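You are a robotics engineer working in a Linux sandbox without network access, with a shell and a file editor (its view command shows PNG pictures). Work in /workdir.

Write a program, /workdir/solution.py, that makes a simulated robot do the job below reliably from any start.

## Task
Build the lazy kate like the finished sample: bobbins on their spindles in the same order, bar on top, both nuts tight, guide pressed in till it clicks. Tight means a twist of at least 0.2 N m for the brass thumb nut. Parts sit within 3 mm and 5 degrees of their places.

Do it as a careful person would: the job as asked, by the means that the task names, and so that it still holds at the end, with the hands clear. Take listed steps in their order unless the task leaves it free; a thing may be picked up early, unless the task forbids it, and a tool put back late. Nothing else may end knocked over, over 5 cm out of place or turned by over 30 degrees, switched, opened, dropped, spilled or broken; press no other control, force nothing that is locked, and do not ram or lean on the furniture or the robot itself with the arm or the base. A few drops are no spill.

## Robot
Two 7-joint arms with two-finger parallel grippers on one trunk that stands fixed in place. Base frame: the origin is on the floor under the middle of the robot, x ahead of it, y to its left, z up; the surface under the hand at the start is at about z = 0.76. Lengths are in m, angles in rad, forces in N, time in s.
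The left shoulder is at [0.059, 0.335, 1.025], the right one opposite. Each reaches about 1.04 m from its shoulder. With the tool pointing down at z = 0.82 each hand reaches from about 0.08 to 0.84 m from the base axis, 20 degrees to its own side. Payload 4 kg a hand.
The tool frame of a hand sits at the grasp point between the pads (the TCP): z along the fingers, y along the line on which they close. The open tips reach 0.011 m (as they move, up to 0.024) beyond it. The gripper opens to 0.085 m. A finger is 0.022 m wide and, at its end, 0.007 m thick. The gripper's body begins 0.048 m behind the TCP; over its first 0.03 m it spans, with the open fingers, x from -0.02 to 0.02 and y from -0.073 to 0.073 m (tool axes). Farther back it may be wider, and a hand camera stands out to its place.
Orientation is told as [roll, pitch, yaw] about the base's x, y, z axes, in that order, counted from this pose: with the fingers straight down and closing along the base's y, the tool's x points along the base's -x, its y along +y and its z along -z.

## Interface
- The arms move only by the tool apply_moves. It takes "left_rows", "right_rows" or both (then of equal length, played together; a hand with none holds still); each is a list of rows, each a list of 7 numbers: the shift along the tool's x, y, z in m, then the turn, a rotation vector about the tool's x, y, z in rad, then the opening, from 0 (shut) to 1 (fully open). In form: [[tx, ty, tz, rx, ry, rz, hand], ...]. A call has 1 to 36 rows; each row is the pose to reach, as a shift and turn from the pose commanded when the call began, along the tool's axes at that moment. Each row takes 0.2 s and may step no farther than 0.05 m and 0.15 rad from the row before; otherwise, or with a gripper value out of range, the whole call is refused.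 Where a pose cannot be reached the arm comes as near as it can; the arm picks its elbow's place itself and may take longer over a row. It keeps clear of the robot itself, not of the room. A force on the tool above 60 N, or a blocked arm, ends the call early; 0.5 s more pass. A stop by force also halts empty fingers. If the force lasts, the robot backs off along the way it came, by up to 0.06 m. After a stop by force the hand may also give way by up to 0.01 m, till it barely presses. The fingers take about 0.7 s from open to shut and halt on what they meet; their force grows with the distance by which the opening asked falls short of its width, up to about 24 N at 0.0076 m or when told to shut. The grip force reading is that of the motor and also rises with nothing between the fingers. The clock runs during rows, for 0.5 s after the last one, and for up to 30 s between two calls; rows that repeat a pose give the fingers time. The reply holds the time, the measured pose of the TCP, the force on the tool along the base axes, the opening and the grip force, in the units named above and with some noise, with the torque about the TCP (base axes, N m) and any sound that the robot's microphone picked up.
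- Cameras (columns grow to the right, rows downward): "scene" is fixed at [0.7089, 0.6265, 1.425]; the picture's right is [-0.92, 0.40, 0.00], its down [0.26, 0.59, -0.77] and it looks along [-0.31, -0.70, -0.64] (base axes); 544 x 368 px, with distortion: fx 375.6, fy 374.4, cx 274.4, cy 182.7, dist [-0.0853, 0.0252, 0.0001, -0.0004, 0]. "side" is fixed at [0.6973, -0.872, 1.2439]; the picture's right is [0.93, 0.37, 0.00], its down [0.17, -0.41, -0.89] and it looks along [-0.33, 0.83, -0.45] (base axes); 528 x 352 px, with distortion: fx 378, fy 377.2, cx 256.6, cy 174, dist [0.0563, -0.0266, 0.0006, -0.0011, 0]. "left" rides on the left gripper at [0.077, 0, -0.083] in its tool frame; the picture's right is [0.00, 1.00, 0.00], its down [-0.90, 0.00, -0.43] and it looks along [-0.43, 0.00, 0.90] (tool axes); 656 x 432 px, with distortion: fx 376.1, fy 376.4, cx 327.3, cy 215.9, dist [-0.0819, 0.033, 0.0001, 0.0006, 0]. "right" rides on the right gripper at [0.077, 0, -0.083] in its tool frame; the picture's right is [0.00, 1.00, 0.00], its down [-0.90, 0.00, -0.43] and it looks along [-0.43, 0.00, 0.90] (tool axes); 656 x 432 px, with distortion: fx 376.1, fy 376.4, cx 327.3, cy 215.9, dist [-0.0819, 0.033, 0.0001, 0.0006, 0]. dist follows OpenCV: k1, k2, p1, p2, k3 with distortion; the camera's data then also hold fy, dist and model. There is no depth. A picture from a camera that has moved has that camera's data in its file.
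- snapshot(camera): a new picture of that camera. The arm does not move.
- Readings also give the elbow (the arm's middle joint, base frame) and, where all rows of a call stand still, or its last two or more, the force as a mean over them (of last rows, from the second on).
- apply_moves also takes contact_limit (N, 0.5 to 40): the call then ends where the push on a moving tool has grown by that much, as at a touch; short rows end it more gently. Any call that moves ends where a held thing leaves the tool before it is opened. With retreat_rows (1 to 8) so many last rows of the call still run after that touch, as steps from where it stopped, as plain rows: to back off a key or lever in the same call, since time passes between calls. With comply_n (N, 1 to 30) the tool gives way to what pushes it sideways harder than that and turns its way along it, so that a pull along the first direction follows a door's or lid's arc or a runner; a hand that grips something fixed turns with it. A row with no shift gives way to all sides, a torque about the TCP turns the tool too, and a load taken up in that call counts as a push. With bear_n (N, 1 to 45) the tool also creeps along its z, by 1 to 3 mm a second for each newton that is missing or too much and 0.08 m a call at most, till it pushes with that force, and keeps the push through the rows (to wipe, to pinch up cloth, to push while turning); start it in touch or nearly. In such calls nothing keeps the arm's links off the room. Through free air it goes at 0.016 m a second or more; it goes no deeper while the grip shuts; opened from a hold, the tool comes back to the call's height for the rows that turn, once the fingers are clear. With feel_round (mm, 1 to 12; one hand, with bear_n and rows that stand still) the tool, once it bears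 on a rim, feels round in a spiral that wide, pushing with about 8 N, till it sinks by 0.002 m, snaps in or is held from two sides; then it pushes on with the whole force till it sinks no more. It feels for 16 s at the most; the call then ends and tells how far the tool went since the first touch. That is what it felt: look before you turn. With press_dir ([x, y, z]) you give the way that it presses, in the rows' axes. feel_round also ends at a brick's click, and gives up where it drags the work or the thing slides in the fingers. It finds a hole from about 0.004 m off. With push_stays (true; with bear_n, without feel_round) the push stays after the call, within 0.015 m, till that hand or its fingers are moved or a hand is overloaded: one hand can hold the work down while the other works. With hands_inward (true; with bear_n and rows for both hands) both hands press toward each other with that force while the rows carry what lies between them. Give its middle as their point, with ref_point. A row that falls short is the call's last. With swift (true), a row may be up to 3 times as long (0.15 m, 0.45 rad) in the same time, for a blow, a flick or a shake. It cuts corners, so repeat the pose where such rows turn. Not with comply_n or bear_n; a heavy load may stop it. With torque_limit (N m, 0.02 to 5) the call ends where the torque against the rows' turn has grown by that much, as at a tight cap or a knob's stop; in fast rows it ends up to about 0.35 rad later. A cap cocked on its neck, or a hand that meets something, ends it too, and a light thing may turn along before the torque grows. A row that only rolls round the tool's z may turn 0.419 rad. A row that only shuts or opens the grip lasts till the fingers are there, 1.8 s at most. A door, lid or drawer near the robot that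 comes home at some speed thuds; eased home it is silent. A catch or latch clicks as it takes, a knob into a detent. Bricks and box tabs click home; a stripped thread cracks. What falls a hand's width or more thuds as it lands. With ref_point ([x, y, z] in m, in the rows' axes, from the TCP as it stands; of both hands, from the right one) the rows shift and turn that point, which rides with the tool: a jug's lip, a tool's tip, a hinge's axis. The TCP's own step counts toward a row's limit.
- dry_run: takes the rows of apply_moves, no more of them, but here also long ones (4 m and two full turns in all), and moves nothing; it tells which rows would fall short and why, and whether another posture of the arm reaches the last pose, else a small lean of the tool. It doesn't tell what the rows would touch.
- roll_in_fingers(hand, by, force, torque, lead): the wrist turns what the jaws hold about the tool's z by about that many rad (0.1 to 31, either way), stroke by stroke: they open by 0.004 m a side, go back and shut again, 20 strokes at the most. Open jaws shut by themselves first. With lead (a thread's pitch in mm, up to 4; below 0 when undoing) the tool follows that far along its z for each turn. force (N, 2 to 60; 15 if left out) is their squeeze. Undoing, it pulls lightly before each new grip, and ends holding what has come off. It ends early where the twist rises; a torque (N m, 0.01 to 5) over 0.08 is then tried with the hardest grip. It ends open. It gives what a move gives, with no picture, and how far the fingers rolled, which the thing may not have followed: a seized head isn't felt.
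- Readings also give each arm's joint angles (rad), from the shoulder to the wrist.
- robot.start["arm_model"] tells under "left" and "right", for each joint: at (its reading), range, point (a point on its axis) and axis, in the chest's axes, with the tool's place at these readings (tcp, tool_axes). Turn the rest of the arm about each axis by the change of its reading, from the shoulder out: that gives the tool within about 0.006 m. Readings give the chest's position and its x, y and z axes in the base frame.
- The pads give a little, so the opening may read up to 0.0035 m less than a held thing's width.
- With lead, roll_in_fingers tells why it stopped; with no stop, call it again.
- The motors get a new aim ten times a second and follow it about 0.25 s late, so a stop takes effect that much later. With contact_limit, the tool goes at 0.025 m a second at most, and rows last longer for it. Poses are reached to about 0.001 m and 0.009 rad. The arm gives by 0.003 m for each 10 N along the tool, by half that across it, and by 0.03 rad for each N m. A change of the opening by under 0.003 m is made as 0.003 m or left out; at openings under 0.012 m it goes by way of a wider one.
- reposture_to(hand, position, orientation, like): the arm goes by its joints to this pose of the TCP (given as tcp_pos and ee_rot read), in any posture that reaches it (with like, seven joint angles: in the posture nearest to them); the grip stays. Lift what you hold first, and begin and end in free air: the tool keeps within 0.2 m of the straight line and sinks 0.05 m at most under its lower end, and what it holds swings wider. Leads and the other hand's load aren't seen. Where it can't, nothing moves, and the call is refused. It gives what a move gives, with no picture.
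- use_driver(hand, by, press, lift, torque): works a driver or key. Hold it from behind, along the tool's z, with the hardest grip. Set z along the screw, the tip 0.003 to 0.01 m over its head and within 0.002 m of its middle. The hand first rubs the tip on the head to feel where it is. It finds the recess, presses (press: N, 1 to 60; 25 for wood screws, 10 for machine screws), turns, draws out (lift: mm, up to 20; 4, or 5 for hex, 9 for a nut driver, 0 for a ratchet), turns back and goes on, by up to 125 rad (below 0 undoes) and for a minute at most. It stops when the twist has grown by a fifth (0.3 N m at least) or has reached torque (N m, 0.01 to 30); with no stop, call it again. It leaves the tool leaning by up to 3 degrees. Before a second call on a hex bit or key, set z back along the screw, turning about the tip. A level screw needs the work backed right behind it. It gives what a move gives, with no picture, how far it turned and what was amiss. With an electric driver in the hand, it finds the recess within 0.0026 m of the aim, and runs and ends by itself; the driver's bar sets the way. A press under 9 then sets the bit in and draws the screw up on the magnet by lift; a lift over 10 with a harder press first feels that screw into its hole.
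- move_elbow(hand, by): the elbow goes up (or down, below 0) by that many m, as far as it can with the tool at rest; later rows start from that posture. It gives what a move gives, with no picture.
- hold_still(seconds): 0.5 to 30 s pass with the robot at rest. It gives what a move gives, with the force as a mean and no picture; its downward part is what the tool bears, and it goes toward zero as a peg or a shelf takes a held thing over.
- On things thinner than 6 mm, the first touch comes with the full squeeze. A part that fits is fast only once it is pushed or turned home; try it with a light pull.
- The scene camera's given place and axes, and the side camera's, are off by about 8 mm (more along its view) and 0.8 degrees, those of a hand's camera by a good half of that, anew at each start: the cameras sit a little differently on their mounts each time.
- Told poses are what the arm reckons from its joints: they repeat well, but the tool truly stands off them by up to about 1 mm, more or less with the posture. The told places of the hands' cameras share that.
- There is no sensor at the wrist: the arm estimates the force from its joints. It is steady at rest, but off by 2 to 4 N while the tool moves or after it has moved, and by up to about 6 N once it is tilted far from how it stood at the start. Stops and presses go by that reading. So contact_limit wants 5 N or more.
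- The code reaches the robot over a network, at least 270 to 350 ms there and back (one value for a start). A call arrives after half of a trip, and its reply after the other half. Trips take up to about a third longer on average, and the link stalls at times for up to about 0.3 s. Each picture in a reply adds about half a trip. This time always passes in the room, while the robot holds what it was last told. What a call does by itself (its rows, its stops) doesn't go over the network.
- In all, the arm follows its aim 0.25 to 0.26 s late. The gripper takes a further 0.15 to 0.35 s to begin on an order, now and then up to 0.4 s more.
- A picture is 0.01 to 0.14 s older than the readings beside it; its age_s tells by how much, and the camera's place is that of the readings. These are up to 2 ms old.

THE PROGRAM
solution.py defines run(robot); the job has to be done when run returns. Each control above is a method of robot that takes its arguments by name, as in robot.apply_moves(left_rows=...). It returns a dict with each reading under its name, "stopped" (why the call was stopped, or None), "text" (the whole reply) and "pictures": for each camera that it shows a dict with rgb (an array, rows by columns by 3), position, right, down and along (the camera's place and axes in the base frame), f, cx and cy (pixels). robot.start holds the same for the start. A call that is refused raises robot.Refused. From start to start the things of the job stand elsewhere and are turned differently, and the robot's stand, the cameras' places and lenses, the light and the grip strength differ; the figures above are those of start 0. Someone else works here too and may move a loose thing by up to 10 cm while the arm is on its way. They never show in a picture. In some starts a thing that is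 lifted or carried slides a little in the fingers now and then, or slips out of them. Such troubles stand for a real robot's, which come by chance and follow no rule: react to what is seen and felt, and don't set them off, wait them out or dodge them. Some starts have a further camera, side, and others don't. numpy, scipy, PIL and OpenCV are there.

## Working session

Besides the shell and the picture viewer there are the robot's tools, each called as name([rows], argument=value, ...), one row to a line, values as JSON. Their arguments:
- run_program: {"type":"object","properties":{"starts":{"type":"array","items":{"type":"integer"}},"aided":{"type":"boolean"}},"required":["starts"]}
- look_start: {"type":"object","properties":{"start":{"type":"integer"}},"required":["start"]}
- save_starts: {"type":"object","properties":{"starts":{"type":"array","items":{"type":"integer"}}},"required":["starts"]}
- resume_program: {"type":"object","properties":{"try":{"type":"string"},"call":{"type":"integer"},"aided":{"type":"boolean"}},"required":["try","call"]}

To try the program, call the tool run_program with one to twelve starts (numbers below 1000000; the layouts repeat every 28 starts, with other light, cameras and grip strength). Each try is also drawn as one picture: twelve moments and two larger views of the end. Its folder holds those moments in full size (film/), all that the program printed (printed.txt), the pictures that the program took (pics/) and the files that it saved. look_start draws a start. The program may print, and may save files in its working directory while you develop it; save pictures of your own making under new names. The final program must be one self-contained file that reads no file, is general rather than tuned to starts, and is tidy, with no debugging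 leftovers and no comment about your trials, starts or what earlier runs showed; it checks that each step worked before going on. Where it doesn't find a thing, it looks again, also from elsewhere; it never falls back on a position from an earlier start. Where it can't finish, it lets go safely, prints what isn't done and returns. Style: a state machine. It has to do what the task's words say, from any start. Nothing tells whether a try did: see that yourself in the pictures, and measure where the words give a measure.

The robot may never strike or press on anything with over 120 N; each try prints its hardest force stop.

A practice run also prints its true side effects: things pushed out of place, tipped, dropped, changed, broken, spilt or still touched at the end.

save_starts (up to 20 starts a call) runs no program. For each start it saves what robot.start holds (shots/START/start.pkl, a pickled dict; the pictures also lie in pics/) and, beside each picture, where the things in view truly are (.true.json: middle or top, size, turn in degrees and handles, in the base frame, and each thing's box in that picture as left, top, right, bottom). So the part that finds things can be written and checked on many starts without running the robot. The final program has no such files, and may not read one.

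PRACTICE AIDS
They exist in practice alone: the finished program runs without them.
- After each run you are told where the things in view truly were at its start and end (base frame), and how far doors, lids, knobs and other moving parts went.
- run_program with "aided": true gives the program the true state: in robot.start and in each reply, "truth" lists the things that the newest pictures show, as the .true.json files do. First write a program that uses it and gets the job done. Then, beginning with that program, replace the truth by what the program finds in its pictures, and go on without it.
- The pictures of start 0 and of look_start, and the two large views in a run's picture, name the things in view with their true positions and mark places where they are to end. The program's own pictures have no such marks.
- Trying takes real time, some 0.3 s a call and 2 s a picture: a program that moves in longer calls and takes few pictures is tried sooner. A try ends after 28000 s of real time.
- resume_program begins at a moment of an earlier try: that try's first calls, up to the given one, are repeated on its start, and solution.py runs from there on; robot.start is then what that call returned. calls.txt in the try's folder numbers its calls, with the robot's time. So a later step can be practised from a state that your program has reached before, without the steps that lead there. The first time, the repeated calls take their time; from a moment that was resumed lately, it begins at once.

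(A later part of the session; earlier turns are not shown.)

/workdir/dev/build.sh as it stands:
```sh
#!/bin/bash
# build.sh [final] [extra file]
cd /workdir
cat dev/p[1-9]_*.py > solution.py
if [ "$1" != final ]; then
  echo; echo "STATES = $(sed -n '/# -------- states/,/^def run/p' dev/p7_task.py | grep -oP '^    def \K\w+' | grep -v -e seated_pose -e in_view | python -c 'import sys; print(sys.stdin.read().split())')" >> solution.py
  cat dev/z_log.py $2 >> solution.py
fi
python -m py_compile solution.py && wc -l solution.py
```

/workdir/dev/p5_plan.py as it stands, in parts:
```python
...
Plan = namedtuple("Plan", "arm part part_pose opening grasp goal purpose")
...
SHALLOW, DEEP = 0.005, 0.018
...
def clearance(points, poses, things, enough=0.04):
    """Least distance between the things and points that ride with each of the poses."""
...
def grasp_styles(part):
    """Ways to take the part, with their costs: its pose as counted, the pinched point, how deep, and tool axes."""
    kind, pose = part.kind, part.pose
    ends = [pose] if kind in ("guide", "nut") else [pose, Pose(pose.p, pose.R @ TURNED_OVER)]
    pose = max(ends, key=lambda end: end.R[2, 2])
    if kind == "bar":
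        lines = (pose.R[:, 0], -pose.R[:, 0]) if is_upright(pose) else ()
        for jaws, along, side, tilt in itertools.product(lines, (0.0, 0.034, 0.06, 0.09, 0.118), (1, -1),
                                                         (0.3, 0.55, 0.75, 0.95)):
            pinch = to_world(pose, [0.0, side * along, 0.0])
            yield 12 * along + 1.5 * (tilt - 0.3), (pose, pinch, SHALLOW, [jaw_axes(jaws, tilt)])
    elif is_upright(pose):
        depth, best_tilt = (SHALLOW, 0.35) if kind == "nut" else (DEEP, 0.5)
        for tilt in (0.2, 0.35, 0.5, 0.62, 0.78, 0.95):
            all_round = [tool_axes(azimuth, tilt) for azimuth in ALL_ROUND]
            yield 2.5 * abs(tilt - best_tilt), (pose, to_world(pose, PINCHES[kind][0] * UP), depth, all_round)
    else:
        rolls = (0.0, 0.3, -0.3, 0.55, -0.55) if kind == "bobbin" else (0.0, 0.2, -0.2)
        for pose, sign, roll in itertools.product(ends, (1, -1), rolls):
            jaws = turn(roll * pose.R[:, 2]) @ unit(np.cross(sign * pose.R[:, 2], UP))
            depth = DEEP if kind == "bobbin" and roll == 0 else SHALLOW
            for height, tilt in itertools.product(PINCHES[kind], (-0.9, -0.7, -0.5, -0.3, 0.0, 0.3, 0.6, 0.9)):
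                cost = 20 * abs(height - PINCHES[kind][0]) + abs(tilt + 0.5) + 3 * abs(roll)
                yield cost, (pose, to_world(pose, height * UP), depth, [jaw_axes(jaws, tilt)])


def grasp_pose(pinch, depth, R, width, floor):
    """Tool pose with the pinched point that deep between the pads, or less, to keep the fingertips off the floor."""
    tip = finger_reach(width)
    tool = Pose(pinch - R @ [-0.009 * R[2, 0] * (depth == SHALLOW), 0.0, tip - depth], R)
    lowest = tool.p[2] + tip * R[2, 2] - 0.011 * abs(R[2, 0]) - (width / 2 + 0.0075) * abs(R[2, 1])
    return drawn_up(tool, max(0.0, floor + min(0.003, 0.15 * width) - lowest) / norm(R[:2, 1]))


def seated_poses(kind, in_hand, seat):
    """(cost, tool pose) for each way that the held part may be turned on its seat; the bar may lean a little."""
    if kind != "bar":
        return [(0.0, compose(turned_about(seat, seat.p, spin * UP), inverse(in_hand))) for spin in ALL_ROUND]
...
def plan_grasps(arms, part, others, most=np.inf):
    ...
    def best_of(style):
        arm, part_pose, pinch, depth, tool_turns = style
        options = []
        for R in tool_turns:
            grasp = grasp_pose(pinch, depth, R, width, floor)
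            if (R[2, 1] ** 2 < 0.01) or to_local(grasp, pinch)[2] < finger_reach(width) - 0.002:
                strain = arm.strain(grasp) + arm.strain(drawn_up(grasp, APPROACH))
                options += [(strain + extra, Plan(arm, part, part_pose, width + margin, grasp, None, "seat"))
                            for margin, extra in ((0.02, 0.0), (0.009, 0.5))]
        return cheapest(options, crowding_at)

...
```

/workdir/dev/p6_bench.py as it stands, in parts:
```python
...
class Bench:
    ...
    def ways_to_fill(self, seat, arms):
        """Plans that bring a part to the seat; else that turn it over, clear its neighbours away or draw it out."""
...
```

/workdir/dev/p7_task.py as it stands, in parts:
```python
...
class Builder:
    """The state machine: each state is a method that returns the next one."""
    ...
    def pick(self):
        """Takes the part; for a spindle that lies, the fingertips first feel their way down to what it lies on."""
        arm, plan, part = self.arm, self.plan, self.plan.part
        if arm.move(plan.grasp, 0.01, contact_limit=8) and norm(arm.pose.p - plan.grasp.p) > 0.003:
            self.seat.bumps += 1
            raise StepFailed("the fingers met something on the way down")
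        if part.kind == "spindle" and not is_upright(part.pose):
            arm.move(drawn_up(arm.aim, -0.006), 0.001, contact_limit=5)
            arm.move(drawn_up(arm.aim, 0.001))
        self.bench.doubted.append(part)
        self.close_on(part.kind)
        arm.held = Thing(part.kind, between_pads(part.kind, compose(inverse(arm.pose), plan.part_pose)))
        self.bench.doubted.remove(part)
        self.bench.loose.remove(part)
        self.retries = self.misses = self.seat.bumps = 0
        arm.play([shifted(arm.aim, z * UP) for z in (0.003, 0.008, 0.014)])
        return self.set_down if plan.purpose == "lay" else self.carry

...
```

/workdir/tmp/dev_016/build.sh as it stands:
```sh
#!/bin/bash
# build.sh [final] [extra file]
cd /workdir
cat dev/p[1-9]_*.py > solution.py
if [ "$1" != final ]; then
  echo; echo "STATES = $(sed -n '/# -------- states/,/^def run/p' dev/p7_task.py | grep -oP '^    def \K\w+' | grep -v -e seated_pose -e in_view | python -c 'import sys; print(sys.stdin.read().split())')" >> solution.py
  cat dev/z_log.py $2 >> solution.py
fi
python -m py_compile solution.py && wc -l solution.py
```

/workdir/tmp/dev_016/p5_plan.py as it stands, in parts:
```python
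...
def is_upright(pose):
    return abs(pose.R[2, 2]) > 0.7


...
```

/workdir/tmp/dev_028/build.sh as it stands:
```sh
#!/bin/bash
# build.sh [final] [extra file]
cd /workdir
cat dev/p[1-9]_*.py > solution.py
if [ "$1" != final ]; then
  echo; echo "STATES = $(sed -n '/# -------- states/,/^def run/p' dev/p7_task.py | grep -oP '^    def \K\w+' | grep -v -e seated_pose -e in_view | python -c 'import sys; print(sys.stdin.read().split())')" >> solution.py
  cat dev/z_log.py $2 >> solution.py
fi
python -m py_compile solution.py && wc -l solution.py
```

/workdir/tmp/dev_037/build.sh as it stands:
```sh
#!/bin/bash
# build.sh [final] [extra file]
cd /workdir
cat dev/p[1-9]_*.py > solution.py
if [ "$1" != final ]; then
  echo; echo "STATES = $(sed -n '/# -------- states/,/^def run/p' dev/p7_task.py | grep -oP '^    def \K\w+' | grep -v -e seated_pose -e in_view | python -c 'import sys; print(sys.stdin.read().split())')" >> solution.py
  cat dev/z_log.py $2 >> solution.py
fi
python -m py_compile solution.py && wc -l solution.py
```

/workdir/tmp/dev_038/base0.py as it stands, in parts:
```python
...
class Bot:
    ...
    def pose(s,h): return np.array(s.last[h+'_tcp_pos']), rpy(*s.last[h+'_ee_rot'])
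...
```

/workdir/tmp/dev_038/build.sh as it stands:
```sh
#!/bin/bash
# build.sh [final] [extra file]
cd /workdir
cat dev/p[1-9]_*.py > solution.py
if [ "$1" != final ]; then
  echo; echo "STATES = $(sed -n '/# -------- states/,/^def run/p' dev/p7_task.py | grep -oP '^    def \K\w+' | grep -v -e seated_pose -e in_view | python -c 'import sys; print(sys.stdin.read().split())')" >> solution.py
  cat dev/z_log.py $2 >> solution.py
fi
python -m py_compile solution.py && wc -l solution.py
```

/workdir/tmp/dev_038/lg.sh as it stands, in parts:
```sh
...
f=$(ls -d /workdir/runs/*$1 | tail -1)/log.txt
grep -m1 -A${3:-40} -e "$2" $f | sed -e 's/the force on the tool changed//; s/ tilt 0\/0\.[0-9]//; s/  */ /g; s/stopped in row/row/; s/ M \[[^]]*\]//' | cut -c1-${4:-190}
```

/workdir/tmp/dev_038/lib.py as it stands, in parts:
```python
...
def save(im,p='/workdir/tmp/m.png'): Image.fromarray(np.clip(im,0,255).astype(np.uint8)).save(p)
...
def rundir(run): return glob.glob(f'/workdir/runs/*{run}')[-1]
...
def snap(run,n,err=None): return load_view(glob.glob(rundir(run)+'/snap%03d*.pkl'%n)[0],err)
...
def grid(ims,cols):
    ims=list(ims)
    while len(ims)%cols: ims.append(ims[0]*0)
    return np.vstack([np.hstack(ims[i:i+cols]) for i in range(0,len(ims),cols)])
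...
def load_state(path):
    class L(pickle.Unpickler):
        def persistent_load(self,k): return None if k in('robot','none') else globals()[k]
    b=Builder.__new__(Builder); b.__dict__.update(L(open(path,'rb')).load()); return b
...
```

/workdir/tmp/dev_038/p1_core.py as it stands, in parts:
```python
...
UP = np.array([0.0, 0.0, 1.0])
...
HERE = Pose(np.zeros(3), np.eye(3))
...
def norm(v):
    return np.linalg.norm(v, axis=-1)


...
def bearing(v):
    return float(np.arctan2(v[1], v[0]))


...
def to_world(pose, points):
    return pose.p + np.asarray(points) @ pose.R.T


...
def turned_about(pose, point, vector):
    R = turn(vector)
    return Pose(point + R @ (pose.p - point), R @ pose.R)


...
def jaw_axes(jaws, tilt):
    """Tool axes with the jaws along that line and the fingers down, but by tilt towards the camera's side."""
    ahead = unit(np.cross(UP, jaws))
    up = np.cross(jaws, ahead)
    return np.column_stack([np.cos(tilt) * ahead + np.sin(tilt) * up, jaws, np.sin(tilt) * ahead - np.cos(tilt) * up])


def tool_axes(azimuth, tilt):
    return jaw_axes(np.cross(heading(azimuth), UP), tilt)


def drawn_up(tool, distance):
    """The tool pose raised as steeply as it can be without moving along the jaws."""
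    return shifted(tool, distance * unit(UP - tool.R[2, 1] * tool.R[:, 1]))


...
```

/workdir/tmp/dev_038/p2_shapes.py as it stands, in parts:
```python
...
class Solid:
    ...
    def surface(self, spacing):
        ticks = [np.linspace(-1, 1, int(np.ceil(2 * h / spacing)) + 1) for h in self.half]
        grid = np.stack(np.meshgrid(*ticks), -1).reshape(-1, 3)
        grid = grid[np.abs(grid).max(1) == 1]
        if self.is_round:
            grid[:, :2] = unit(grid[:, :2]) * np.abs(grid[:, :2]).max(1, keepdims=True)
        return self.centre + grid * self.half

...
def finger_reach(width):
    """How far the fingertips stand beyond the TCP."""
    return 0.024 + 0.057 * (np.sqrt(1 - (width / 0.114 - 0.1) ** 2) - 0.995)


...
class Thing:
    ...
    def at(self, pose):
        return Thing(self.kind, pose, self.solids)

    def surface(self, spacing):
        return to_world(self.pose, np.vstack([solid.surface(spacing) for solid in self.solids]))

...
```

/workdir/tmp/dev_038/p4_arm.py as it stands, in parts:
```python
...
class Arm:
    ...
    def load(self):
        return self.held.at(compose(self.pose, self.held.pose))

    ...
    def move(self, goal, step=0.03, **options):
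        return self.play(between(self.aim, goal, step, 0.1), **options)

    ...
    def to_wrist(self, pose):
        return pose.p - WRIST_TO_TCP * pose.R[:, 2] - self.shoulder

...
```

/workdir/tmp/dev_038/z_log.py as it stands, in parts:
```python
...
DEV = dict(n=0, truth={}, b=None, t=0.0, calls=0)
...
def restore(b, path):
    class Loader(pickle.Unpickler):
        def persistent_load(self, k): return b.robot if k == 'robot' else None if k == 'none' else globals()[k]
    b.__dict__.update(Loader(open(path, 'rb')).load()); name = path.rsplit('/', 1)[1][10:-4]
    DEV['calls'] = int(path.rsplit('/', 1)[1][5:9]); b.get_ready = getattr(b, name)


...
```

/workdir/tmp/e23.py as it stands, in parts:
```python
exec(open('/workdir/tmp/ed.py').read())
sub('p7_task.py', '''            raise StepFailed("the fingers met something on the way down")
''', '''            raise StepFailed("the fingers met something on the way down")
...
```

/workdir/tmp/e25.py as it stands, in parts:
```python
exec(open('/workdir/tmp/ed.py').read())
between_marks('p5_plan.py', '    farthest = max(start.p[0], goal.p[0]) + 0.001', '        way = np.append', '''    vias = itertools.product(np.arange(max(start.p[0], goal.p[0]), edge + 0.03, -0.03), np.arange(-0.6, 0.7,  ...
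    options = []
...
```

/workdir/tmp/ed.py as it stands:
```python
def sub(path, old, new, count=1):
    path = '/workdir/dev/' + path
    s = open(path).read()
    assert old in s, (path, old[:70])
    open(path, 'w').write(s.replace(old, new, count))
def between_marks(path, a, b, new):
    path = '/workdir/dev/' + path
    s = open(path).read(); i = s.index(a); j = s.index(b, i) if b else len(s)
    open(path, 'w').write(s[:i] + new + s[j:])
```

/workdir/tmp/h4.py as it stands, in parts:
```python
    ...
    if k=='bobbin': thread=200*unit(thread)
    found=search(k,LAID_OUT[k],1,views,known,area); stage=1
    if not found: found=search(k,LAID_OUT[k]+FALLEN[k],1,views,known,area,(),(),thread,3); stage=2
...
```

View /workdir/tmp/m.png

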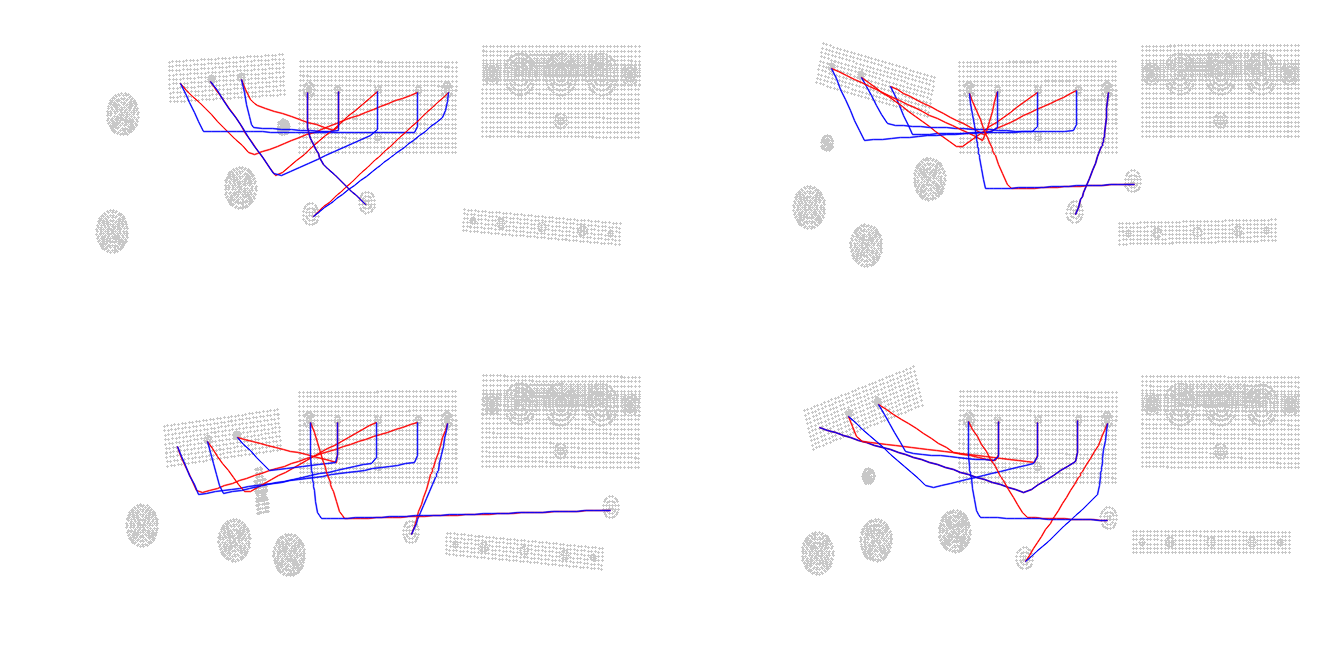

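```bash
cd /workdir; cp -r dev tmp/dev_039b; cat > tmp/e26.py <<'E'
exec(open('/workdir/tmp/ed.py').read())
sub('p5_plan.py', '''                yield cost, (pose, to_world(pose, height * UP), depth, [jaw_axes(jaws, tilt)])

''', '''                yield cost, (pose, to_world(pose, height * UP), depth, [jaw_axes(jaws, tilt)])
        if kind == "spindle":
            yield from skew_styles(ends)


def skew_styles(ends):
    """Ways to take a spindle that lies crosswise far off: the pads swing its long end towards the robot."""
    for end, height, skew in itertools.product(ends, (0.044, 0.058), (0.5, -0.5, 0.85, -0.85)):
        pinch = to_world(end, height * UP)
        swung = turned_about(end, pinch, skew * UP)
        for tilt in (0.5, 0.7, 0.9) if swung.p[0] < end.p[0] - 0.015 else ():
            yield 3.0 + tilt + 20 * (height - 0.044), (swung, pinch, SHALLOW, [tool_axes(bearing(swung.R[:, 2]), tilt)])

''')
sub('p5_plan.py', '''        options = []
        for R in tool_turns:
''', '''        options, skew = [], norm(np.cross(part_pose.R[:, 2], part.pose.R[:, 2]))
        span = (width + 0.022 * skew) / np.sqrt(1 - skew ** 2)
        if skew > 0.1 and clearance(part.at(part_pose).surface(0.01) + 0.003 * UP, [HERE], others) < 0.001:
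            return np.inf, None
        for R in tool_turns:
''')
sub('p5_plan.py', 'Plan(arm, part, part_pose, width + margin, grasp', 'Plan(arm, part, part_pose, span + margin, grasp')
sub('p7_task.py', '''            arm.move(drawn_up(arm.aim, -0.006), 0.001, contact_limit=5)
            arm.move(drawn_up(arm.aim, 0.001))
''', '''            growth = (finger_reach(plan.opening) - finger_reach(0.0)) * plan.grasp.R[2, 2]
            arm.move(drawn_up(arm.aim, -0.006 - growth), 0.001, contact_limit=5)
            arm.move(drawn_up(arm.aim, 0.0005 + growth))
''')
E
python tmp/e26.py; awk 'length>120' dev/p*.py
sed -i 's/^    found=search(k,LAID_OUT\[k\],1,views,known,area); stage=1/    found=None/' tmp/h4.py
python - <<'E'
import pickle,glob,numpy as np
cases=pickle.load(open('/workdir/tmp/cases2.pkl','rb'))
for s,n,k in ((421,6,'guide'),(421,7,'guide'),(427,11,'nut'),(427,12,'nut'),(427,17,'guide'),(442,10,'bar'),(430,2,'spindle')):
    d=pickle.load(open(f'/workdir/runs/039_start{s}/stock{n:02d}.pkl','rb'))
    cases.append(('039',s,n,k,next(t for kk,t in d['truth'] if kk==k and t['tilt']>3)))
pickle.dump(cases,open('/workdir/tmp/cases2.pkl','wb'))
E
(python tmp/h4.py 0 nut bar 421/6 421/7 427/17 198/19 204/7 223/1 309/15 322/23 400/3 415/2 > tmp/h4q_0.txt 2>&1 &)
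cat > tmp/k5.py <<'E'
exec(open('/workdir/dev/lib.py').read())
for run,call in (('039_start427',125),('039_start430',125),('039_start442',158),('038_start400',None)):
    fs=sorted(glob.glob(rundir(run)+'/state*_choose.pkl'))
    for f in fs:
        b=load_state(f)
        if any(t.kind=='spindle' and t.pose.p[0]>b.bench.base.pose.p[0]+0.06 and not is_upright(t.pose) for t in b.bench.loose): break
    seat=next(s for s in b.bench.seats if not s.filled); t0=time.process_time(); print(f[-40:],seat.name)
    for p in itertools.islice(b.bench.ways_to_fill(seat,b.arms),3):
        print('  ',p.purpose,p.arm.name,p.part.pose.p,'grasp',p.grasp.p,'open %.3f tilt %.2f az %.2f reach %.3f'%(p.opening,np.arcsin(p.grasp.R[2,0]),bearing(p.grasp.R[:,0]),norm(p.arm.to_wrist(p.grasp))),'goal',p.goal.p,'%.0fs'%(time.process_time()-t0),flush=True)
E
timeout 500 python tmp/k5.py
```

```text
r/runs/039_start427/state0125_choose.pkl right spindle
   drag right [ 0.9245 -0.1192  0.764 ] grasp [ 0.9074 -0.0987  0.7924] open 0.000 tilt 0.85 az 0.00 reach 0.659 goal [ 0.8639 -0.0871  0.7924] 2s
   drag right [ 0.9245 -0.1192  0.764 ] grasp [ 0.9077 -0.098   0.7924] open 0.000 tilt 0.85 az 0.00 reach 0.660 goal [ 0.8687 -0.0755  0.7924] 2s
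   drag right [ 0.9245 -0.1192  0.764 ] grasp [ 0.9077 -0.0959  0.7924] open 0.000 tilt 0.85 az -0.26 reach 0.692 goal [ 0.8643 -0.0843  0.7924] 2s
r/runs/039_start430/state0125_choose.pkl right spindle
   lay left [ 0.8762 -0.03    0.767 ] grasp [ 0.8751 -0.0678  0.7886] open 0.060 tilt 0.90 az -0.54 reach 0.669 goal [ 0.5392 -0.3928  0.7847] 8s
   lay left [ 0.8762 -0.03    0.767 ] grasp [ 0.8751 -0.0678  0.7886] open 0.060 tilt 0.90 az -0.54 reach 0.669 goal [0.5392 0.4822 0.7847] 8s
   lay left [ 0.8762 -0.03    0.767 ] grasp [ 0.8751 -0.0678  0.7886] open 0.060 tilt 0.90 az -0.54 reach 0.669 goal [0.5559 0.4864 0.7847] 8s
r/runs/039_start442/state0158_choose.pkl middle spindle
   lay right [ 0.8588 -0.048   0.7643] grasp [ 0.8518 -0.0094  0.7873] open 0.060 tilt 0.70 az 0.75 reach 0.673 goal [ 0.5546 -0.4444  0.7859] 9s
   lay right [ 0.8588 -0.048   0.7643] grasp [ 0.8518 -0.0094  0.7873] open 0.060 tilt 0.70 az 0.75 reach 0.673 goal [0.5919 0.3899 0.7859] 10s
   lay left [ 0.8588 -0.048   0.7643] grasp [ 0.8539 -0.0869  0.7873] open 0.060 tilt 0.70 az -0.69 reach 0.705 goal [0.5777 0.3317 0.7867] 10s
r/runs/038_start400/state0121_choose.pkl right spindle
   lay right [ 0.8529 -0.1941  0.7635] grasp [ 0.8513 -0.229   0.7841] open 0.043 tilt 0.90 az -0.97 reach 0.724 goal [ 0.6093 -0.2131  0.7845] 10s
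   lay right [ 0.8529 -0.1941  0.7635] grasp [ 0.8527 -0.2429  0.7841] open 0.043 tilt 0.90 az -0.97 reach 0.719 goal [ 0.5641 -0.1474  0.7848] 10s
   lay right [ 0.8529 -0.1941  0.7635] grasp [ 0.8513 -0.229   0.7841] open 0.043 tilt 0.90 az -0.97 reach 0.724 goal [ 0.6093 -0.1131  0.7845] 10s
```

```bash
cd /workdir; cat > tmp/e27.py <<'E'
exec(open('/workdir/tmp/ed.py').read())
sub('p5_plan.py', '(0.5, -0.5, 0.85, -0.85)', '(0.5, -0.5, 0.8, -0.8, 1.05, -1.05)')
sub('p5_plan.py', '''in (0.5, 0.7, 0.9) if swung''', '''in (0.5, 0.7, 0.9, 1.05) if swung''')
sub('p5_plan.py', '''            yield 3.0 + tilt + 20 * (height - 0.044), (swung, pinch, SHALLOW, [tool_axes(bearing(swung.R[:, 2]), tilt)])
''', '''            R = tool_axes(bearing(swung.R[:, 2]), tilt)
            yield 2.0 + abs(skew) + tilt + 20 * (height - 0.044), (swung, pinch, SHALLOW, [R])
''')
E
python tmp/e27.py; awk 'length>120' dev/p*.py; timeout 500 python tmp/k5.py; cat tmp/h4q_0.txt
```

```text
r/runs/039_start427/state0125_choose.pkl right spindle
   lay right [ 0.9245 -0.1192  0.764 ] grasp [ 0.9108 -0.0809  0.7871] open 0.078 tilt 0.70 az 0.69 reach 0.709 goal [ 0.5675 -0.0841  0.786 ] 4s
   lay right [ 0.9245 -0.1192  0.764 ] grasp [ 0.9084 -0.0671  0.7871] open 0.078 tilt 0.70 az 0.69 reach 0.709 goal [ 0.5982 -0.5091  0.7859] 6s
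   drag right [ 0.9245 -0.1192  0.764 ] grasp [ 0.9074 -0.0987  0.7924] open 0.000 tilt 0.85 az 0.00 reach 0.659 goal [ 0.8639 -0.0871  0.7924] 7s
r/runs/039_start430/state0125_choose.pkl right spindle
   lay left [ 0.8762 -0.03    0.767 ] grasp [ 0.8754 -0.0673  0.7886] open 0.057 tilt 0.90 az -0.59 reach 0.671 goal [0.5544 0.4857 0.7847] 8s
   lay left [ 0.8762 -0.03    0.767 ] grasp [ 0.8754 -0.0673  0.7886] open 0.057 tilt 0.90 az -0.59 reach 0.671 goal [ 0.5375 -0.3928  0.7847] 9s
   lay left [ 0.8762 -0.03    0.767 ] grasp [ 0.8754 -0.0673  0.7886] open 0.057 tilt 0.90 az -0.59 reach 0.671 goal [0.5375 0.4822 0.7847] 9s
r/runs/039_start442/state0158_choose.pkl middle spindle
   lay right [ 0.8588 -0.048   0.7643] grasp [ 0.8521 -0.0097  0.7873] open 0.057 tilt 0.70 az 0.80 reach 0.678 goal [ 0.5563 -0.4449  0.7859] 14s
   lay right [ 0.8588 -0.048   0.7643] grasp [ 0.8521 -0.0097  0.7873] open 0.057 tilt 0.70 az 0.80 reach 0.678 goal [0.5907 0.3912 0.7859] 14s
   lay right [ 0.8588 -0.048   0.7643] grasp [ 0.8521 -0.0097  0.7873] open 0.057 tilt 0.70 az 0.80 reach 0.678 goal [ 0.54   -0.4357  0.7859] 14s
r/runs/038_start400/state0121_choose.pkl right spindle
   lay right [ 0.8529 -0.1941  0.7635] grasp [ 0.8513 -0.229   0.7841] open 0.043 tilt 0.90 az -0.97 reach 0.724 goal [ 0.6093 -0.2131  0.7845] 11s
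   lay right [ 0.8529 -0.1941  0.7635] grasp [ 0.8527 -0.2429  0.7841] open 0.043 tilt 0.90 az -0.97 reach 0.719 goal [ 0.5641 -0.1474  0.7848] 11s
   lay right [ 0.8529 -0.1941  0.7635] grasp [ 0.8513 -0.229   0.7841] open 0.043 tilt 0.90 az -0.97 reach 0.724 goal [ 0.6093 -0.1131  0.7845] 11s
196/18 nut t39 z0.011: stage 2 WRONG (-0.6,3.7,-3.1) 0 65s
```

```bash
cd /workdir; cat tmp/x5.py | head -20; sed -n '123,127p' runs/039_start427/calls.txt | cut -c1-120
cat > tmp/x6.py <<'E'

def prepare(b):
    t = b.robot.start['t']
    for path, when in RESUMES:
        if abs(t - when) < 1.5: restore(b, '/workdir/runs/' + path); DEV['kind'] = next(s for s in b.bench.seats if not s.filled)
_choose = Builder.choose
def choose(self):
    return None if DEV['kind'].filled else _choose(self)
choose.__name__ = 'choose'; Builder.choose = choose
RESUMES = [('039_start427/state0125_choose.pkl', 243), ('039_start430/state0125_choose.pkl', 239), ('039_start442/state0158_choose.pkl', 309)]
E
dev/build.sh dev tmp/x6.py
```

```text
def prepare(b):
    restore(b, '/workdir/runs/020_start0/state0331_choose.pkl')
    for s, n in zip(b.bench.seats, Bench().seats):
        s.home, s.turned = n.home, 0.0; s.__dict__.pop('place')
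    _t = b.turn_nut
    def turn_nut():
        nxt = _t()
        if nxt.__name__ == 'turn_nut':
            m = STROKE_STEP * (len(b.stroke) - 1) / 2
            log('free test', b.seat.turned, b.twist(m - 0.14, m + 0.14, 0.04, TIGHT))
        return nxt
    b.turn_nut = turn_nut
    _c = b.choose
    def choose():
        if b.seat.fast:
            b.arm.move(b.round_nut(1.4), 0.01)
            for i in range(6):
                m = STROKE_STEP * (len(b.stroke) - 1) / 2
                log('tight test', b.twist(m - 0.14, m + 0.14, 0.04, TIGHT))
            b.rise(b.arm, 0.05)
123 240.9 s dry_run
124 243.4 s apply_moves
125 243.7 s snapshot
126 274.2 s dry_run
127 279.0 s apply_moves

2082 solution.py
```

resume_program(try="039_start427", call=125, aided=true)

```text
start 427: the program ran to its end; ended at 1169 s after 377 calls; force stops 0; side effects: none; picture: runs/040_start427/film.png
truly, at the start (base frame, m): wooden spindle middle [0.749, 0.276, 0.84], turned -95.0 degrees; red bobbin middle [0.57, 0.072, 0.809], turned 88.0 degrees; wooden spindle middle [0.745, 0.226, 0.84], turned -95.0 degrees; yellow bobbin middle [0.627, 0.371, 0.809], turned -19.0 degrees; wooden spindle middle [0.74, 0.176, 0.84], turned -95.0 degrees; blue bobbin middle [0.584, 0.208, 0.809], turned -158.0 degrees; top bar middle [0.557, -0.29, 0.767], turned -93.0 degrees; brass thumb nut middle [0.619, -0.026, 0.768], turned -22.0 degrees; brass thumb nut middle [0.621, -0.347, 0.768], turned 20.0 degrees; white thread guide middle [0.66, 0.131, 0.788], turned 24.0 degrees; lazy kate base middle [0.713, -0.06, 0.842], turned -90.0 degrees; spindle stand middle [0.743, 0.201, 0.776], turned -95.0 degrees; finished sample kate middle [0.733, -0.365, 0.854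], turned -90.0 degrees
truly, at the end (base frame, m): wooden spindle middle [0.875, -0.103, 0.765], turned 141.0 degrees; red bobbin middle [0.57, 0.072, 0.809], turned 88.0 degrees; wooden spindle middle [0.744, 0.226, 0.84], turned -95.0 degrees; yellow bobbin middle [0.627, 0.371, 0.809], turned -19.0 degrees; wooden spindle middle [0.74, 0.176, 0.84], turned -95.0 degrees; blue bobbin middle [0.584, 0.208, 0.809], turned -158.0 degrees; top bar middle [0.557, -0.29, 0.767], turned -93.0 degrees; brass thumb nut middle [0.619, -0.026, 0.768], turned -22.0 degrees; brass thumb nut middle [0.621, -0.347, 0.768], turned 20.0 degrees; white thread guide middle [0.66, 0.131, 0.788], turned 24.0 degrees; finished sample kate middle [0.733, -0.365, 0.854], turned -90.0 degrees
truly, parts that move: ball winder crank turns from 0 (shut) to 360 (open) degrees: 0 at the start, 0 to 0 on the way, 0 at the end; ball winder chuck turns from 0 (shut) to 360 (open) degrees: 0 at the start, 0 to 0 on the way, 0 at the end; ball winder guide arm turns from 0 (shut) to 75 (open) degrees: 0 at the start, 0 to 0 on the way, 0 at the end
right spindle: the fingers did not close on the spindle
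right spindle: the fingers did not close on the spindle
right spindle: the fingers did not close on the spindle
right spindle: the part is not in the fingers as it was taken
right spindle: the part is not in the fingers as it was taken
Not done: right spindle, middle spindle, left spindle, right bobbin, middle bobbin, left bobbin, top bar, right nut, left nut, thread guide
..........
```

resume_program(try="039_start442", call=158, aided=true)

```text
start 442: the program ran to its end; ended at 527 s after 103 calls; force stops 0; side effects: none; picture: runs/041_start442/film.png
truly, at the start (base frame, m): wooden spindle middle [0.687, 0.362, 0.84], turned -93.0 degrees; red bobbin middle [0.595, 0.461, 0.809], turned 104.0 degrees; wooden spindle middle [0.685, 0.312, 0.84], turned -93.0 degrees; yellow bobbin middle [0.531, 0.254, 0.809], turned 99.0 degrees; wooden spindle middle [0.683, 0.262, 0.84], turned -93.0 degrees; blue bobbin middle [0.512, 0.104, 0.809], turned -72.0 degrees; top bar middle [0.533, -0.262, 0.767], turned -102.0 degrees; brass thumb nut middle [0.51, 0.017, 0.768], turned -153.0 degrees; brass thumb nut middle [0.564, -0.088, 0.768], turned -15.0 degrees; white thread guide middle [0.628, 0.271, 0.788], turned 63.0 degrees; spindle stand middle [0.684, 0.287, 0.776], turned -93.0 degrees; lazy kate base middle [0.664, -0.01, 0.842], turned -90.0 degrees
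truly, at the end (base frame, m): wooden spindle middle [0.687, 0.362, 0.84], turned -93.0 degrees; red bobbin middle [0.595, 0.461, 0.809], turned 104.0 degrees; wooden spindle middle [0.685, -0.01, 0.843], turned -63.0 degrees; yellow bobbin middle [0.531, 0.254, 0.809], turned 99.0 degrees; wooden spindle middle [0.685, -0.078, 0.843], turned 162.0 degrees; blue bobbin middle [0.512, 0.104, 0.809], turned -72.0 degrees; top bar middle [0.533, -0.262, 0.767], turned -102.0 degrees; brass thumb nut middle [0.51, 0.017, 0.768], turned -153.0 degrees; brass thumb nut middle [0.564, -0.088, 0.768], turned -15.0 degrees; white thread guide middle [0.628, 0.271, 0.788], turned 63.0 degrees; lazy kate base middle [0.664, -0.01, 0.842], turned -90.0 degrees; finished sample kate middle [0.684, -0.315, 0.854], turned -90.0 degrees; ball winder core middle [0.903, 0.019, 0.807], turned -85.0 degrees; ball winder core middle [0.95, -0.06, 0.807], turned -90.0 degrees; spindle stand middle [0.683, 0.287, 0.776], turned -93.0 degrees
truly, parts that move: ball winder crank turns from 0 (shut) to 360 (open) degrees: 0 at the start, 0 to 0 on the way, 0 at the end; ball winder chuck turns from 0 (shut) to 360 (open) degrees: 0 at the start, 0 to 0 on the way, 0 at the end
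middle spindle: the fingers did not close on the spindle
Not done: left spindle, right bobbin, middle bobbin, left bobbin, top bar, right nut, left nut, thread guide
..........
```

resume_program(try="039_start430", call=125, aided=true)

```text
start 430: the program ran to its end; ended at 469 s after 97 calls; force stops 0; side effects: none; picture: runs/042_start430/film.png
truly, at the start (base frame, m): wooden spindle middle [0.666, 0.359, 0.84], turned -67.0 degrees; red bobbin middle [0.554, 0.181, 0.809], turned -176.0 degrees; wooden spindle middle [0.686, 0.313, 0.84], turned -67.0 degrees; yellow bobbin middle [0.63, 0.445, 0.809], turned -10.0 degrees; wooden spindle middle [0.706, 0.267, 0.84], turned -67.0 degrees; blue bobbin middle [0.565, 0.298, 0.809], turned 3.0 degrees; top bar middle [0.501, -0.174, 0.767], turned -86.0 degrees; brass thumb nut middle [0.575, -0.142, 0.768], turned -41.0 degrees; brass thumb nut middle [0.578, -0.305, 0.768], turned 153.0 degrees; white thread guide middle [0.493, 0.432, 0.788], turned -51.0 degrees; spindle stand middle [0.696, 0.29, 0.776], turned -67.0 degrees; finished sample kate middle [0.683, -0.265, 0.854], turned -90.0 degrees; lazy kate base middle [0.664, 0.04, 0.842], turned -90.0 degrees
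truly, at the end (base frame, m): wooden spindle middle [0.685, -0.028, 0.843], turned 140.0 degrees; red bobbin middle [0.554, 0.181, 0.809], turned -176.0 degrees; wooden spindle middle [0.686, 0.313, 0.84], turned -67.0 degrees; yellow bobbin middle [0.63, 0.445, 0.809], turned -10.0 degrees; wooden spindle middle [0.706, 0.267, 0.84], turned -67.0 degrees; blue bobbin middle [0.565, 0.298, 0.809], turned 3.0 degrees; top bar middle [0.501, -0.174, 0.767], turned -86.0 degrees; brass thumb nut middle [0.575, -0.142, 0.768], turned -41.0 degrees; brass thumb nut middle [0.578, -0.305, 0.768], turned 153.0 degrees; white thread guide middle [0.493, 0.432, 0.788], turned -51.0 degrees; lazy kate base middle [0.664, 0.04, 0.842], turned -90.0 degrees; finished sample kate middle [0.683, -0.265, 0.854], turned -90.0 degrees; ball winder core middle [0.89, 0.07, 0.807], turned -90.0 degrees; ball winder crank middle [0.81, -0.37, 0.823], turned to 0.0 degrees (shut 0.0, open 360.0); ball winder core middle [0.95, -0.01, 0.807], turned -90.0 degrees; spindle stand middle [0.696, 0.29, 0.776], turned -67.0 degrees
truly, parts that move: ball winder crank turns from 0 (shut) to 360 (open) degrees: 0 at the start, 0 to 0 on the way, 0 at the end; ball winder chuck turns from 0 (shut) to 360 (open) degrees: 0 at the start, 0 to 0 on the way, 0 at the end; ball winder guide arm turns from 0 (shut) to 75 (open) degrees: 0 at the start, 0 to 0 on the way, 0 at the end
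Not done: middle spindle, left spindle, right bobbin, middle bobbin, left bobbin, top bar, right nut, left nut, thread guide
..........
```

```bash
cd /workdir; for r in 040_start427 041_start442 042_start430; do echo == $r; grep -v -e RECOVER -e SURVEY -e cpu -e stock -e reposture -e 'line_up base' -e dry runs/$r/log.txt | sed -e 's/the force on the tool changed//; s/  */ /g; s/ M \[[^]]*\]//; s/stopped in row/row/' | cut -c1-175 | head -30; done; cat tmp/h4q_0.txt
```

```text
== 040_start427
[128 249s] plan right spindle right LAY spindle to [ 0.5675 -0.0841 0.786 ] from [ 0.9245 -0.1192 0.764 ] tilt 0.70 az 0.69 roll 0.00 -> 0.69 2.26
[131 260s] approach spindle [0] share 0.74 n46 moved (-1.8,0.5,0.0) err(0.7,-1.6,-1.0) tilt 90/89.4
[135 271s] call right {'contact_limit': 5} p [0.9093, -0.0802, 0.7781] F [-0.4, 0.0, 2.5] w 0.0779 row 15 d): the force on the tool change 
[137 275s] !! FAILED pick StepFailed('the fingers did not close on the spindle')
[183 375s] plan right spindle right LAY spindle to [ 0.5957 -0.4917 0.7871] from [ 0.9084 -0.1183 0.7663] tilt 0.70 az 0.47 roll 0.00 -> 0.70 -2.15
[186 389s] approach spindle [13] share 0.85 n46 moved (-0.4,-1.1,0.0) err(0.0,-2.4,1.3) tilt 90/89.9
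[194 405s] !! FAILED pick StepFailed('the fingers did not close on the spindle')
[239 502s] plan right spindle right DRAG spindle to [ 0.8387 -0.1149 0.7932] from [ 0.8999 -0.1168 0.7651] tilt 0.85 az -0.26 roll 0.00 -> 0.85 -0.26
[242 519s] approach spindle [26] share 0.62 n39 moved (-0.9,0.5,-0.7) err(0.0,-0.3,-0.6) tilt 90/89.6
[244 522s] DRAG right spindle
[246 530s] call right {'bear_n': 6} p [0.8804, -0.1264, 0.7935] F [-0.9, -2.3, 6.2] w 0.0 
[247 537s] call right {'bear_n': 6} p [0.8419, -0.1156, 0.7844] F [4.4, -2.5, 7.2] w 0.0 
[290 629s] plan right spindle right LAY spindle to [ 0.5574 -0.0493 0.787 ] from [ 0.9038 -0.1185 0.7645] tilt 0.70 az 0.21 roll 0.00 -> 0.71 2.30
[293 646s] approach spindle [39] share 0.82 n40 moved (-2.3,-1.3,0.0) err(-0.5,-2.8,-0.5) tilt 90/89.7
[297 657s] call right {'contact_limit': 5} p [0.9119, -0.066, 0.778] F [0.5, -1.2, 1.9] w 0.0783 row 15 d): the force on the tool change 
[299 660s] !! FAILED pick StepFailed('the fingers did not close on the spindle')
[344 756s] plan right spindle right from [ 0.8865 -0.1109 0.7644] tilt 0.60 az 0.89 roll 0.00 -> -0.95 2.36
[347 764s] approach spindle [52] share 0.73 n70 moved (-2.0,1.2,-1.4) err(0.6,0.3,-2.0) tilt 90/89.1
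[351 773s] call right {'contact_limit': 5} p [0.8684, -0.1304, 0.7863] F [1.1, -0.1, 2.3] w 0.0296 row 7 (): 
[360 794s] held spindle [54] share 0.40 n28 moved (-4.4,3.7,-20.5) rot [0.002, 0.092, -0.001] err(-2.7,2.7,-20.5) tilt 1/5.7
[360 794s] held spindle [54] share 0.40 n28 moved (-4.4,3.7,-20.5) rot [0.002, 0.092, -0.001] err(-2.7,2.7,-20.5) tilt 1/5.7
[360 794s] !! FAILED line_up BadHold('the part is not in the fingers as it was taken')
[361 812s] PUT_BACK right spindle
[411 924s] plan right spindle right from [ 0.8864 -0.1107 0.7641] tilt 0.60 az 0.89 roll 0.00 -> -0.95 2.36
[414 933s] approach spindle [67] share 0.67 n55 moved (-2.7,-0.4,-0.0) err(-0.3,-1.1,-0.9) tilt 90/89.1
[420 945s] call right {'contact_limit': 5} p [0.8797, -0.1169, 0.7861] F [0.6, -2.0, -0.4] w 0.0304 row 7 (): 
[436 968s] held spindle [69] share 0.40 n14 moved (1.2,-3.1,-12.2) rot [0.008, -0.052, -0.008] err(2.6,-3.6,-9.8) tilt 1/2.8
[438 968s] held spindle [69] share 0.40 n14 moved (1.2,-3.1,-12.2) rot [0.008, -0.052, -0.008] err(2.6,-3.6,-9.8) tilt 1/2.8
[438 968s] !! FAILED line_up BadHold('the part is not in the fingers as it was taken')
[439 988s] PUT_BACK right spindle
== 041_start442
[161 314s] plan middle spindle right LAY spindle to [ 0.5563 -0.4449 0.7859] from [ 0.8588 -0.048 0.7643] tilt 0.70 az 0.80 roll 0.00 -> 0.69 -1.82
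[164 335s] approach spindle [0] share 0.74 n43 moved (-1.7,-2.4,0.0) err(0.1,-2.4,-0.7) tilt 90/89.3
[168 345s] call right {'contact_limit': 5} p [0.8508, -0.0122, 0.7822] F [-0.2, -1.7, 1.7] w 0.0574 row 10 d): the force on the tool change 
[170 348s] !! FAILED pick StepFailed('the fingers did not close on the spindle')
[215 444s] plan middle spindle right from [ 0.8414 -0.0449 0.7651] tilt -0.70 az -1.95 roll 0.00 -> 0.87 0.26
[219 457s] approach spindle [13] share 1.00 n56 moved (-1.9,-1.6,-0.1) err(-1.5,-1.5,-0.0) tilt 90/89.9
[237 491s] held spindle [15, 16] share 0.77 n96 moved (-0.7,-0.7,-0.0) rot [0.001, -0.003, 0.002] err(-0.8,-0.6,1.9) tilt 0/0.6
[243 500s] insert -> release left 1.1
[247 504s] check spindle [17, 18] share 0.00 n0 moved (0.0,0.0,0.0) err(-0.4,-0.5,1.0) tilt 0/0.1
[261 526s] check spindle [19, 20, 21, 22] share 0.99 n142 moved (-0.2,0.3,-0.6) err(-0.6,-0.2,0.3) tilt 0/0.2
[261 526s] END ['left spindle', 'right bobbin', 'middle bobbin', 'left bobbin', 'top bar', 'right nut', 'left nut', 'thread guide']
== 042_start430
[128 245s] plan right spindle left LAY spindle to [0.5544 0.4857 0.7847] from [ 0.8762 -0.03 0.767 ] tilt 0.90 az -0.59 roll 0.00 -> 0.90 -1.11
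[131 261s] approach spindle [0] share 0.64 n39 moved (0.7,-3.1,0.0) err(2.9,-17.0,2.1) tilt 90/89.7
[140 278s] SET_DOWN right spindle
[144 298s] move_elbow left {'hand': 'left', 'by': 0.2} p [0.5559, 0.4861, 0.8018] F [1.9, 0.6, -0.1] w 0.0097 SHORT row 1
right_tcp_pos: [0.4403, -0.45, 1.0991]
right_ee_rot: [-0.003, 0.447, 3.142]
right_c [-0.808, 1.007, -0.073, 1.511, -0.874, 1.152, 2.463]
[192 406s] plan right spindle left from [0.5265 0.5404 0.765 ] tilt -0.50 az 2.04 roll 0.00 -> 1.08 -0.52
[195 414s] approach spindle [13] share 0.96 n70 moved (2.0,-3.1,-1.4) err(1.4,-1.7,-1.3) tilt 90/89.8
[199 424s] call left {'contact_limit': 5} p [0.507, 0.5811, 0.7858] F [0.7, 1.4, 0.7] w 0.0304 row 7 (: 
[212 454s] held spindle [15, 16] share 0.98 n113 moved (-1.7,1.5,2.5) rot [-0.001, -0.001, -0.003] err(-0.8,0.4,1.0) tilt 180/0.2
[218 463s] insert -> release left 0.7
[222 467s] check spindle [17, 18] share 0.77 n26 moved (0.0,-0.3,0.3) err(-0.5,0.5,0.5) tilt 180/0.2
[222 467s] END ['middle spindle', 'left spindle', 'right bobbin', 'middle bobbin', 'left bobbin', 'top bar', 'right nut', 'left nut', 'thread guide']
196/18 nut t39 z0.011: stage 2 WRONG (-0.6,3.7,-3.1) 0 65s
198/19 gui t90 z0.010: stage 2 ok (0.1,0.9,-0.5) 90 104s
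203/11 bar t180 z0.036: stage 2 ok (0.9,1.2,1.1) 0 86s
204/7 bob t90 z0.026: stage 2 ok (-0.4,-0.0,0.4) 90 61s
211/8 bar t0 z0.036: stage 2 ok (0.1,-0.2,0.5) 0 80s
216/19 nut t0 z0.037: stage 2 ok (0.0,0.1,1.0) 0 57s
223/1 gui t90 z0.009: stage 2 ok (0.4,0.1,1.2) 89 106s
309/8 nut t180 z0.008: stage 2 ok (0.1,-0.4,-0.0) 179 60s
309/15 gui t180 z0.028: stage 2 ok (0.3,0.1,0.4) 179 88s
319/8 bar t90 z0.013: stage 2 ok (1.2,-0.7,0.9) 88 89s
322/14 bar t90 z0.013: stage 2 ok (0.9,0.2,-0.7) 89 87s
322/23 gui t90 z0.010: stage 2 ok (1.5,0.6,-1.3) 90 94s
326/13 nut t180 z0.008: stage 2 ok (-0.5,0.0,-0.3) 179 56s
329/6 bar t90 z0.013: stage 2 ok (-0.2,-0.0,0.3) 89 82s
400/3 gui t90 z0.010: stage 2 ok (1.0,-1.0,-0.8) 89 93s
402/3 bar t90 z0.042: stage 2 NONE 83s
415/2 gui t90 z0.010: stage 2 ok (0.6,1.0,-0.4) 90 110s
421/6 gui t119 z0.021: stage 2 ok (-0.3,-1.2,-0.5) 120 110s
427/11 nut t90 z0.014: stage 2 ok (0.6,-1.9,0.0) 90 59s
427/17 gui t37 z0.049: stage 2 WRONG (149.9,564.2,-25.9) 61 78s
```

```bash
cd /workdir; cat > tmp/k6.py <<'E'
exec(open('/workdir/dev/lib.py').read())
for f in sorted(glob.glob('runs/04[01]_*/state*_recover.pkl')):
    b=load_state(f); a=b.arm; print(f[5:],a.name,a.pose.p,'plan',b.plan.grasp.p,'w',a.width,a.reading[a.name+'_contact_force'],a.reading[a.name+'_grasp_force'])
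ims=[]
for run,ns in (('040_start427',(0,13,39,54,69)),('041_start442',(0,))):
    ims+=[snap(run,n).rgb for n in ns]
save(cv2.resize(grid(ims,3),None,fx=0.7,fy=0.7,interpolation=cv2.INTER_AREA))
E
python tmp/k6.py
```

```text
040_start427/state0137_recover.pkl right [ 0.9111 -0.0789  0.7951] plan [ 0.9094 -0.0803  0.7871] w 0.0 [-0.4, -1.0, 7.8] 15.7
040_start427/state0194_recover.pkl right [ 0.9062 -0.0778  0.7951] plan [ 0.9032 -0.0791  0.79  ] w 0.0 [0.8, -0.9, 8.1] 16.2
040_start427/state0299_recover.pkl right [ 0.9135 -0.0658  0.7951] plan [ 0.9116 -0.0663  0.7879] w 0.0 [-1.3, 0.1, 5.2] 16.3
040_start427/state0360_recover.pkl right [ 0.7185 -0.1139  0.9356] plan [ 0.868  -0.1306  0.7863] w 0.0097 [2.0, 0.6, 1.1] 26.0
040_start427/state0366_recover.pkl right [ 0.8676 -0.1309  0.7868] plan [ 0.868  -0.1306  0.7863] w 0.0097 [1.4, -1.3, 2.2] 25.9
040_start427/state0438_recover.pkl right [ 0.7185 -0.1137  0.9158] plan [ 0.8795 -0.1163  0.7874] w 0.0101 [0.2, 1.2, -0.6] 26.1
040_start427/state0444_recover.pkl right [ 0.8798 -0.1163  0.7867] plan [ 0.8795 -0.1163  0.7874] w 0.0097 [1.0, -2.2, 0.9] 25.9
041_start442/state0170_recover.pkl right [ 0.8533 -0.0118  0.7948] plan [ 0.8508 -0.012   0.7873] w 0.0 [-1.8, -1.6, 6.7] 19.1
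```

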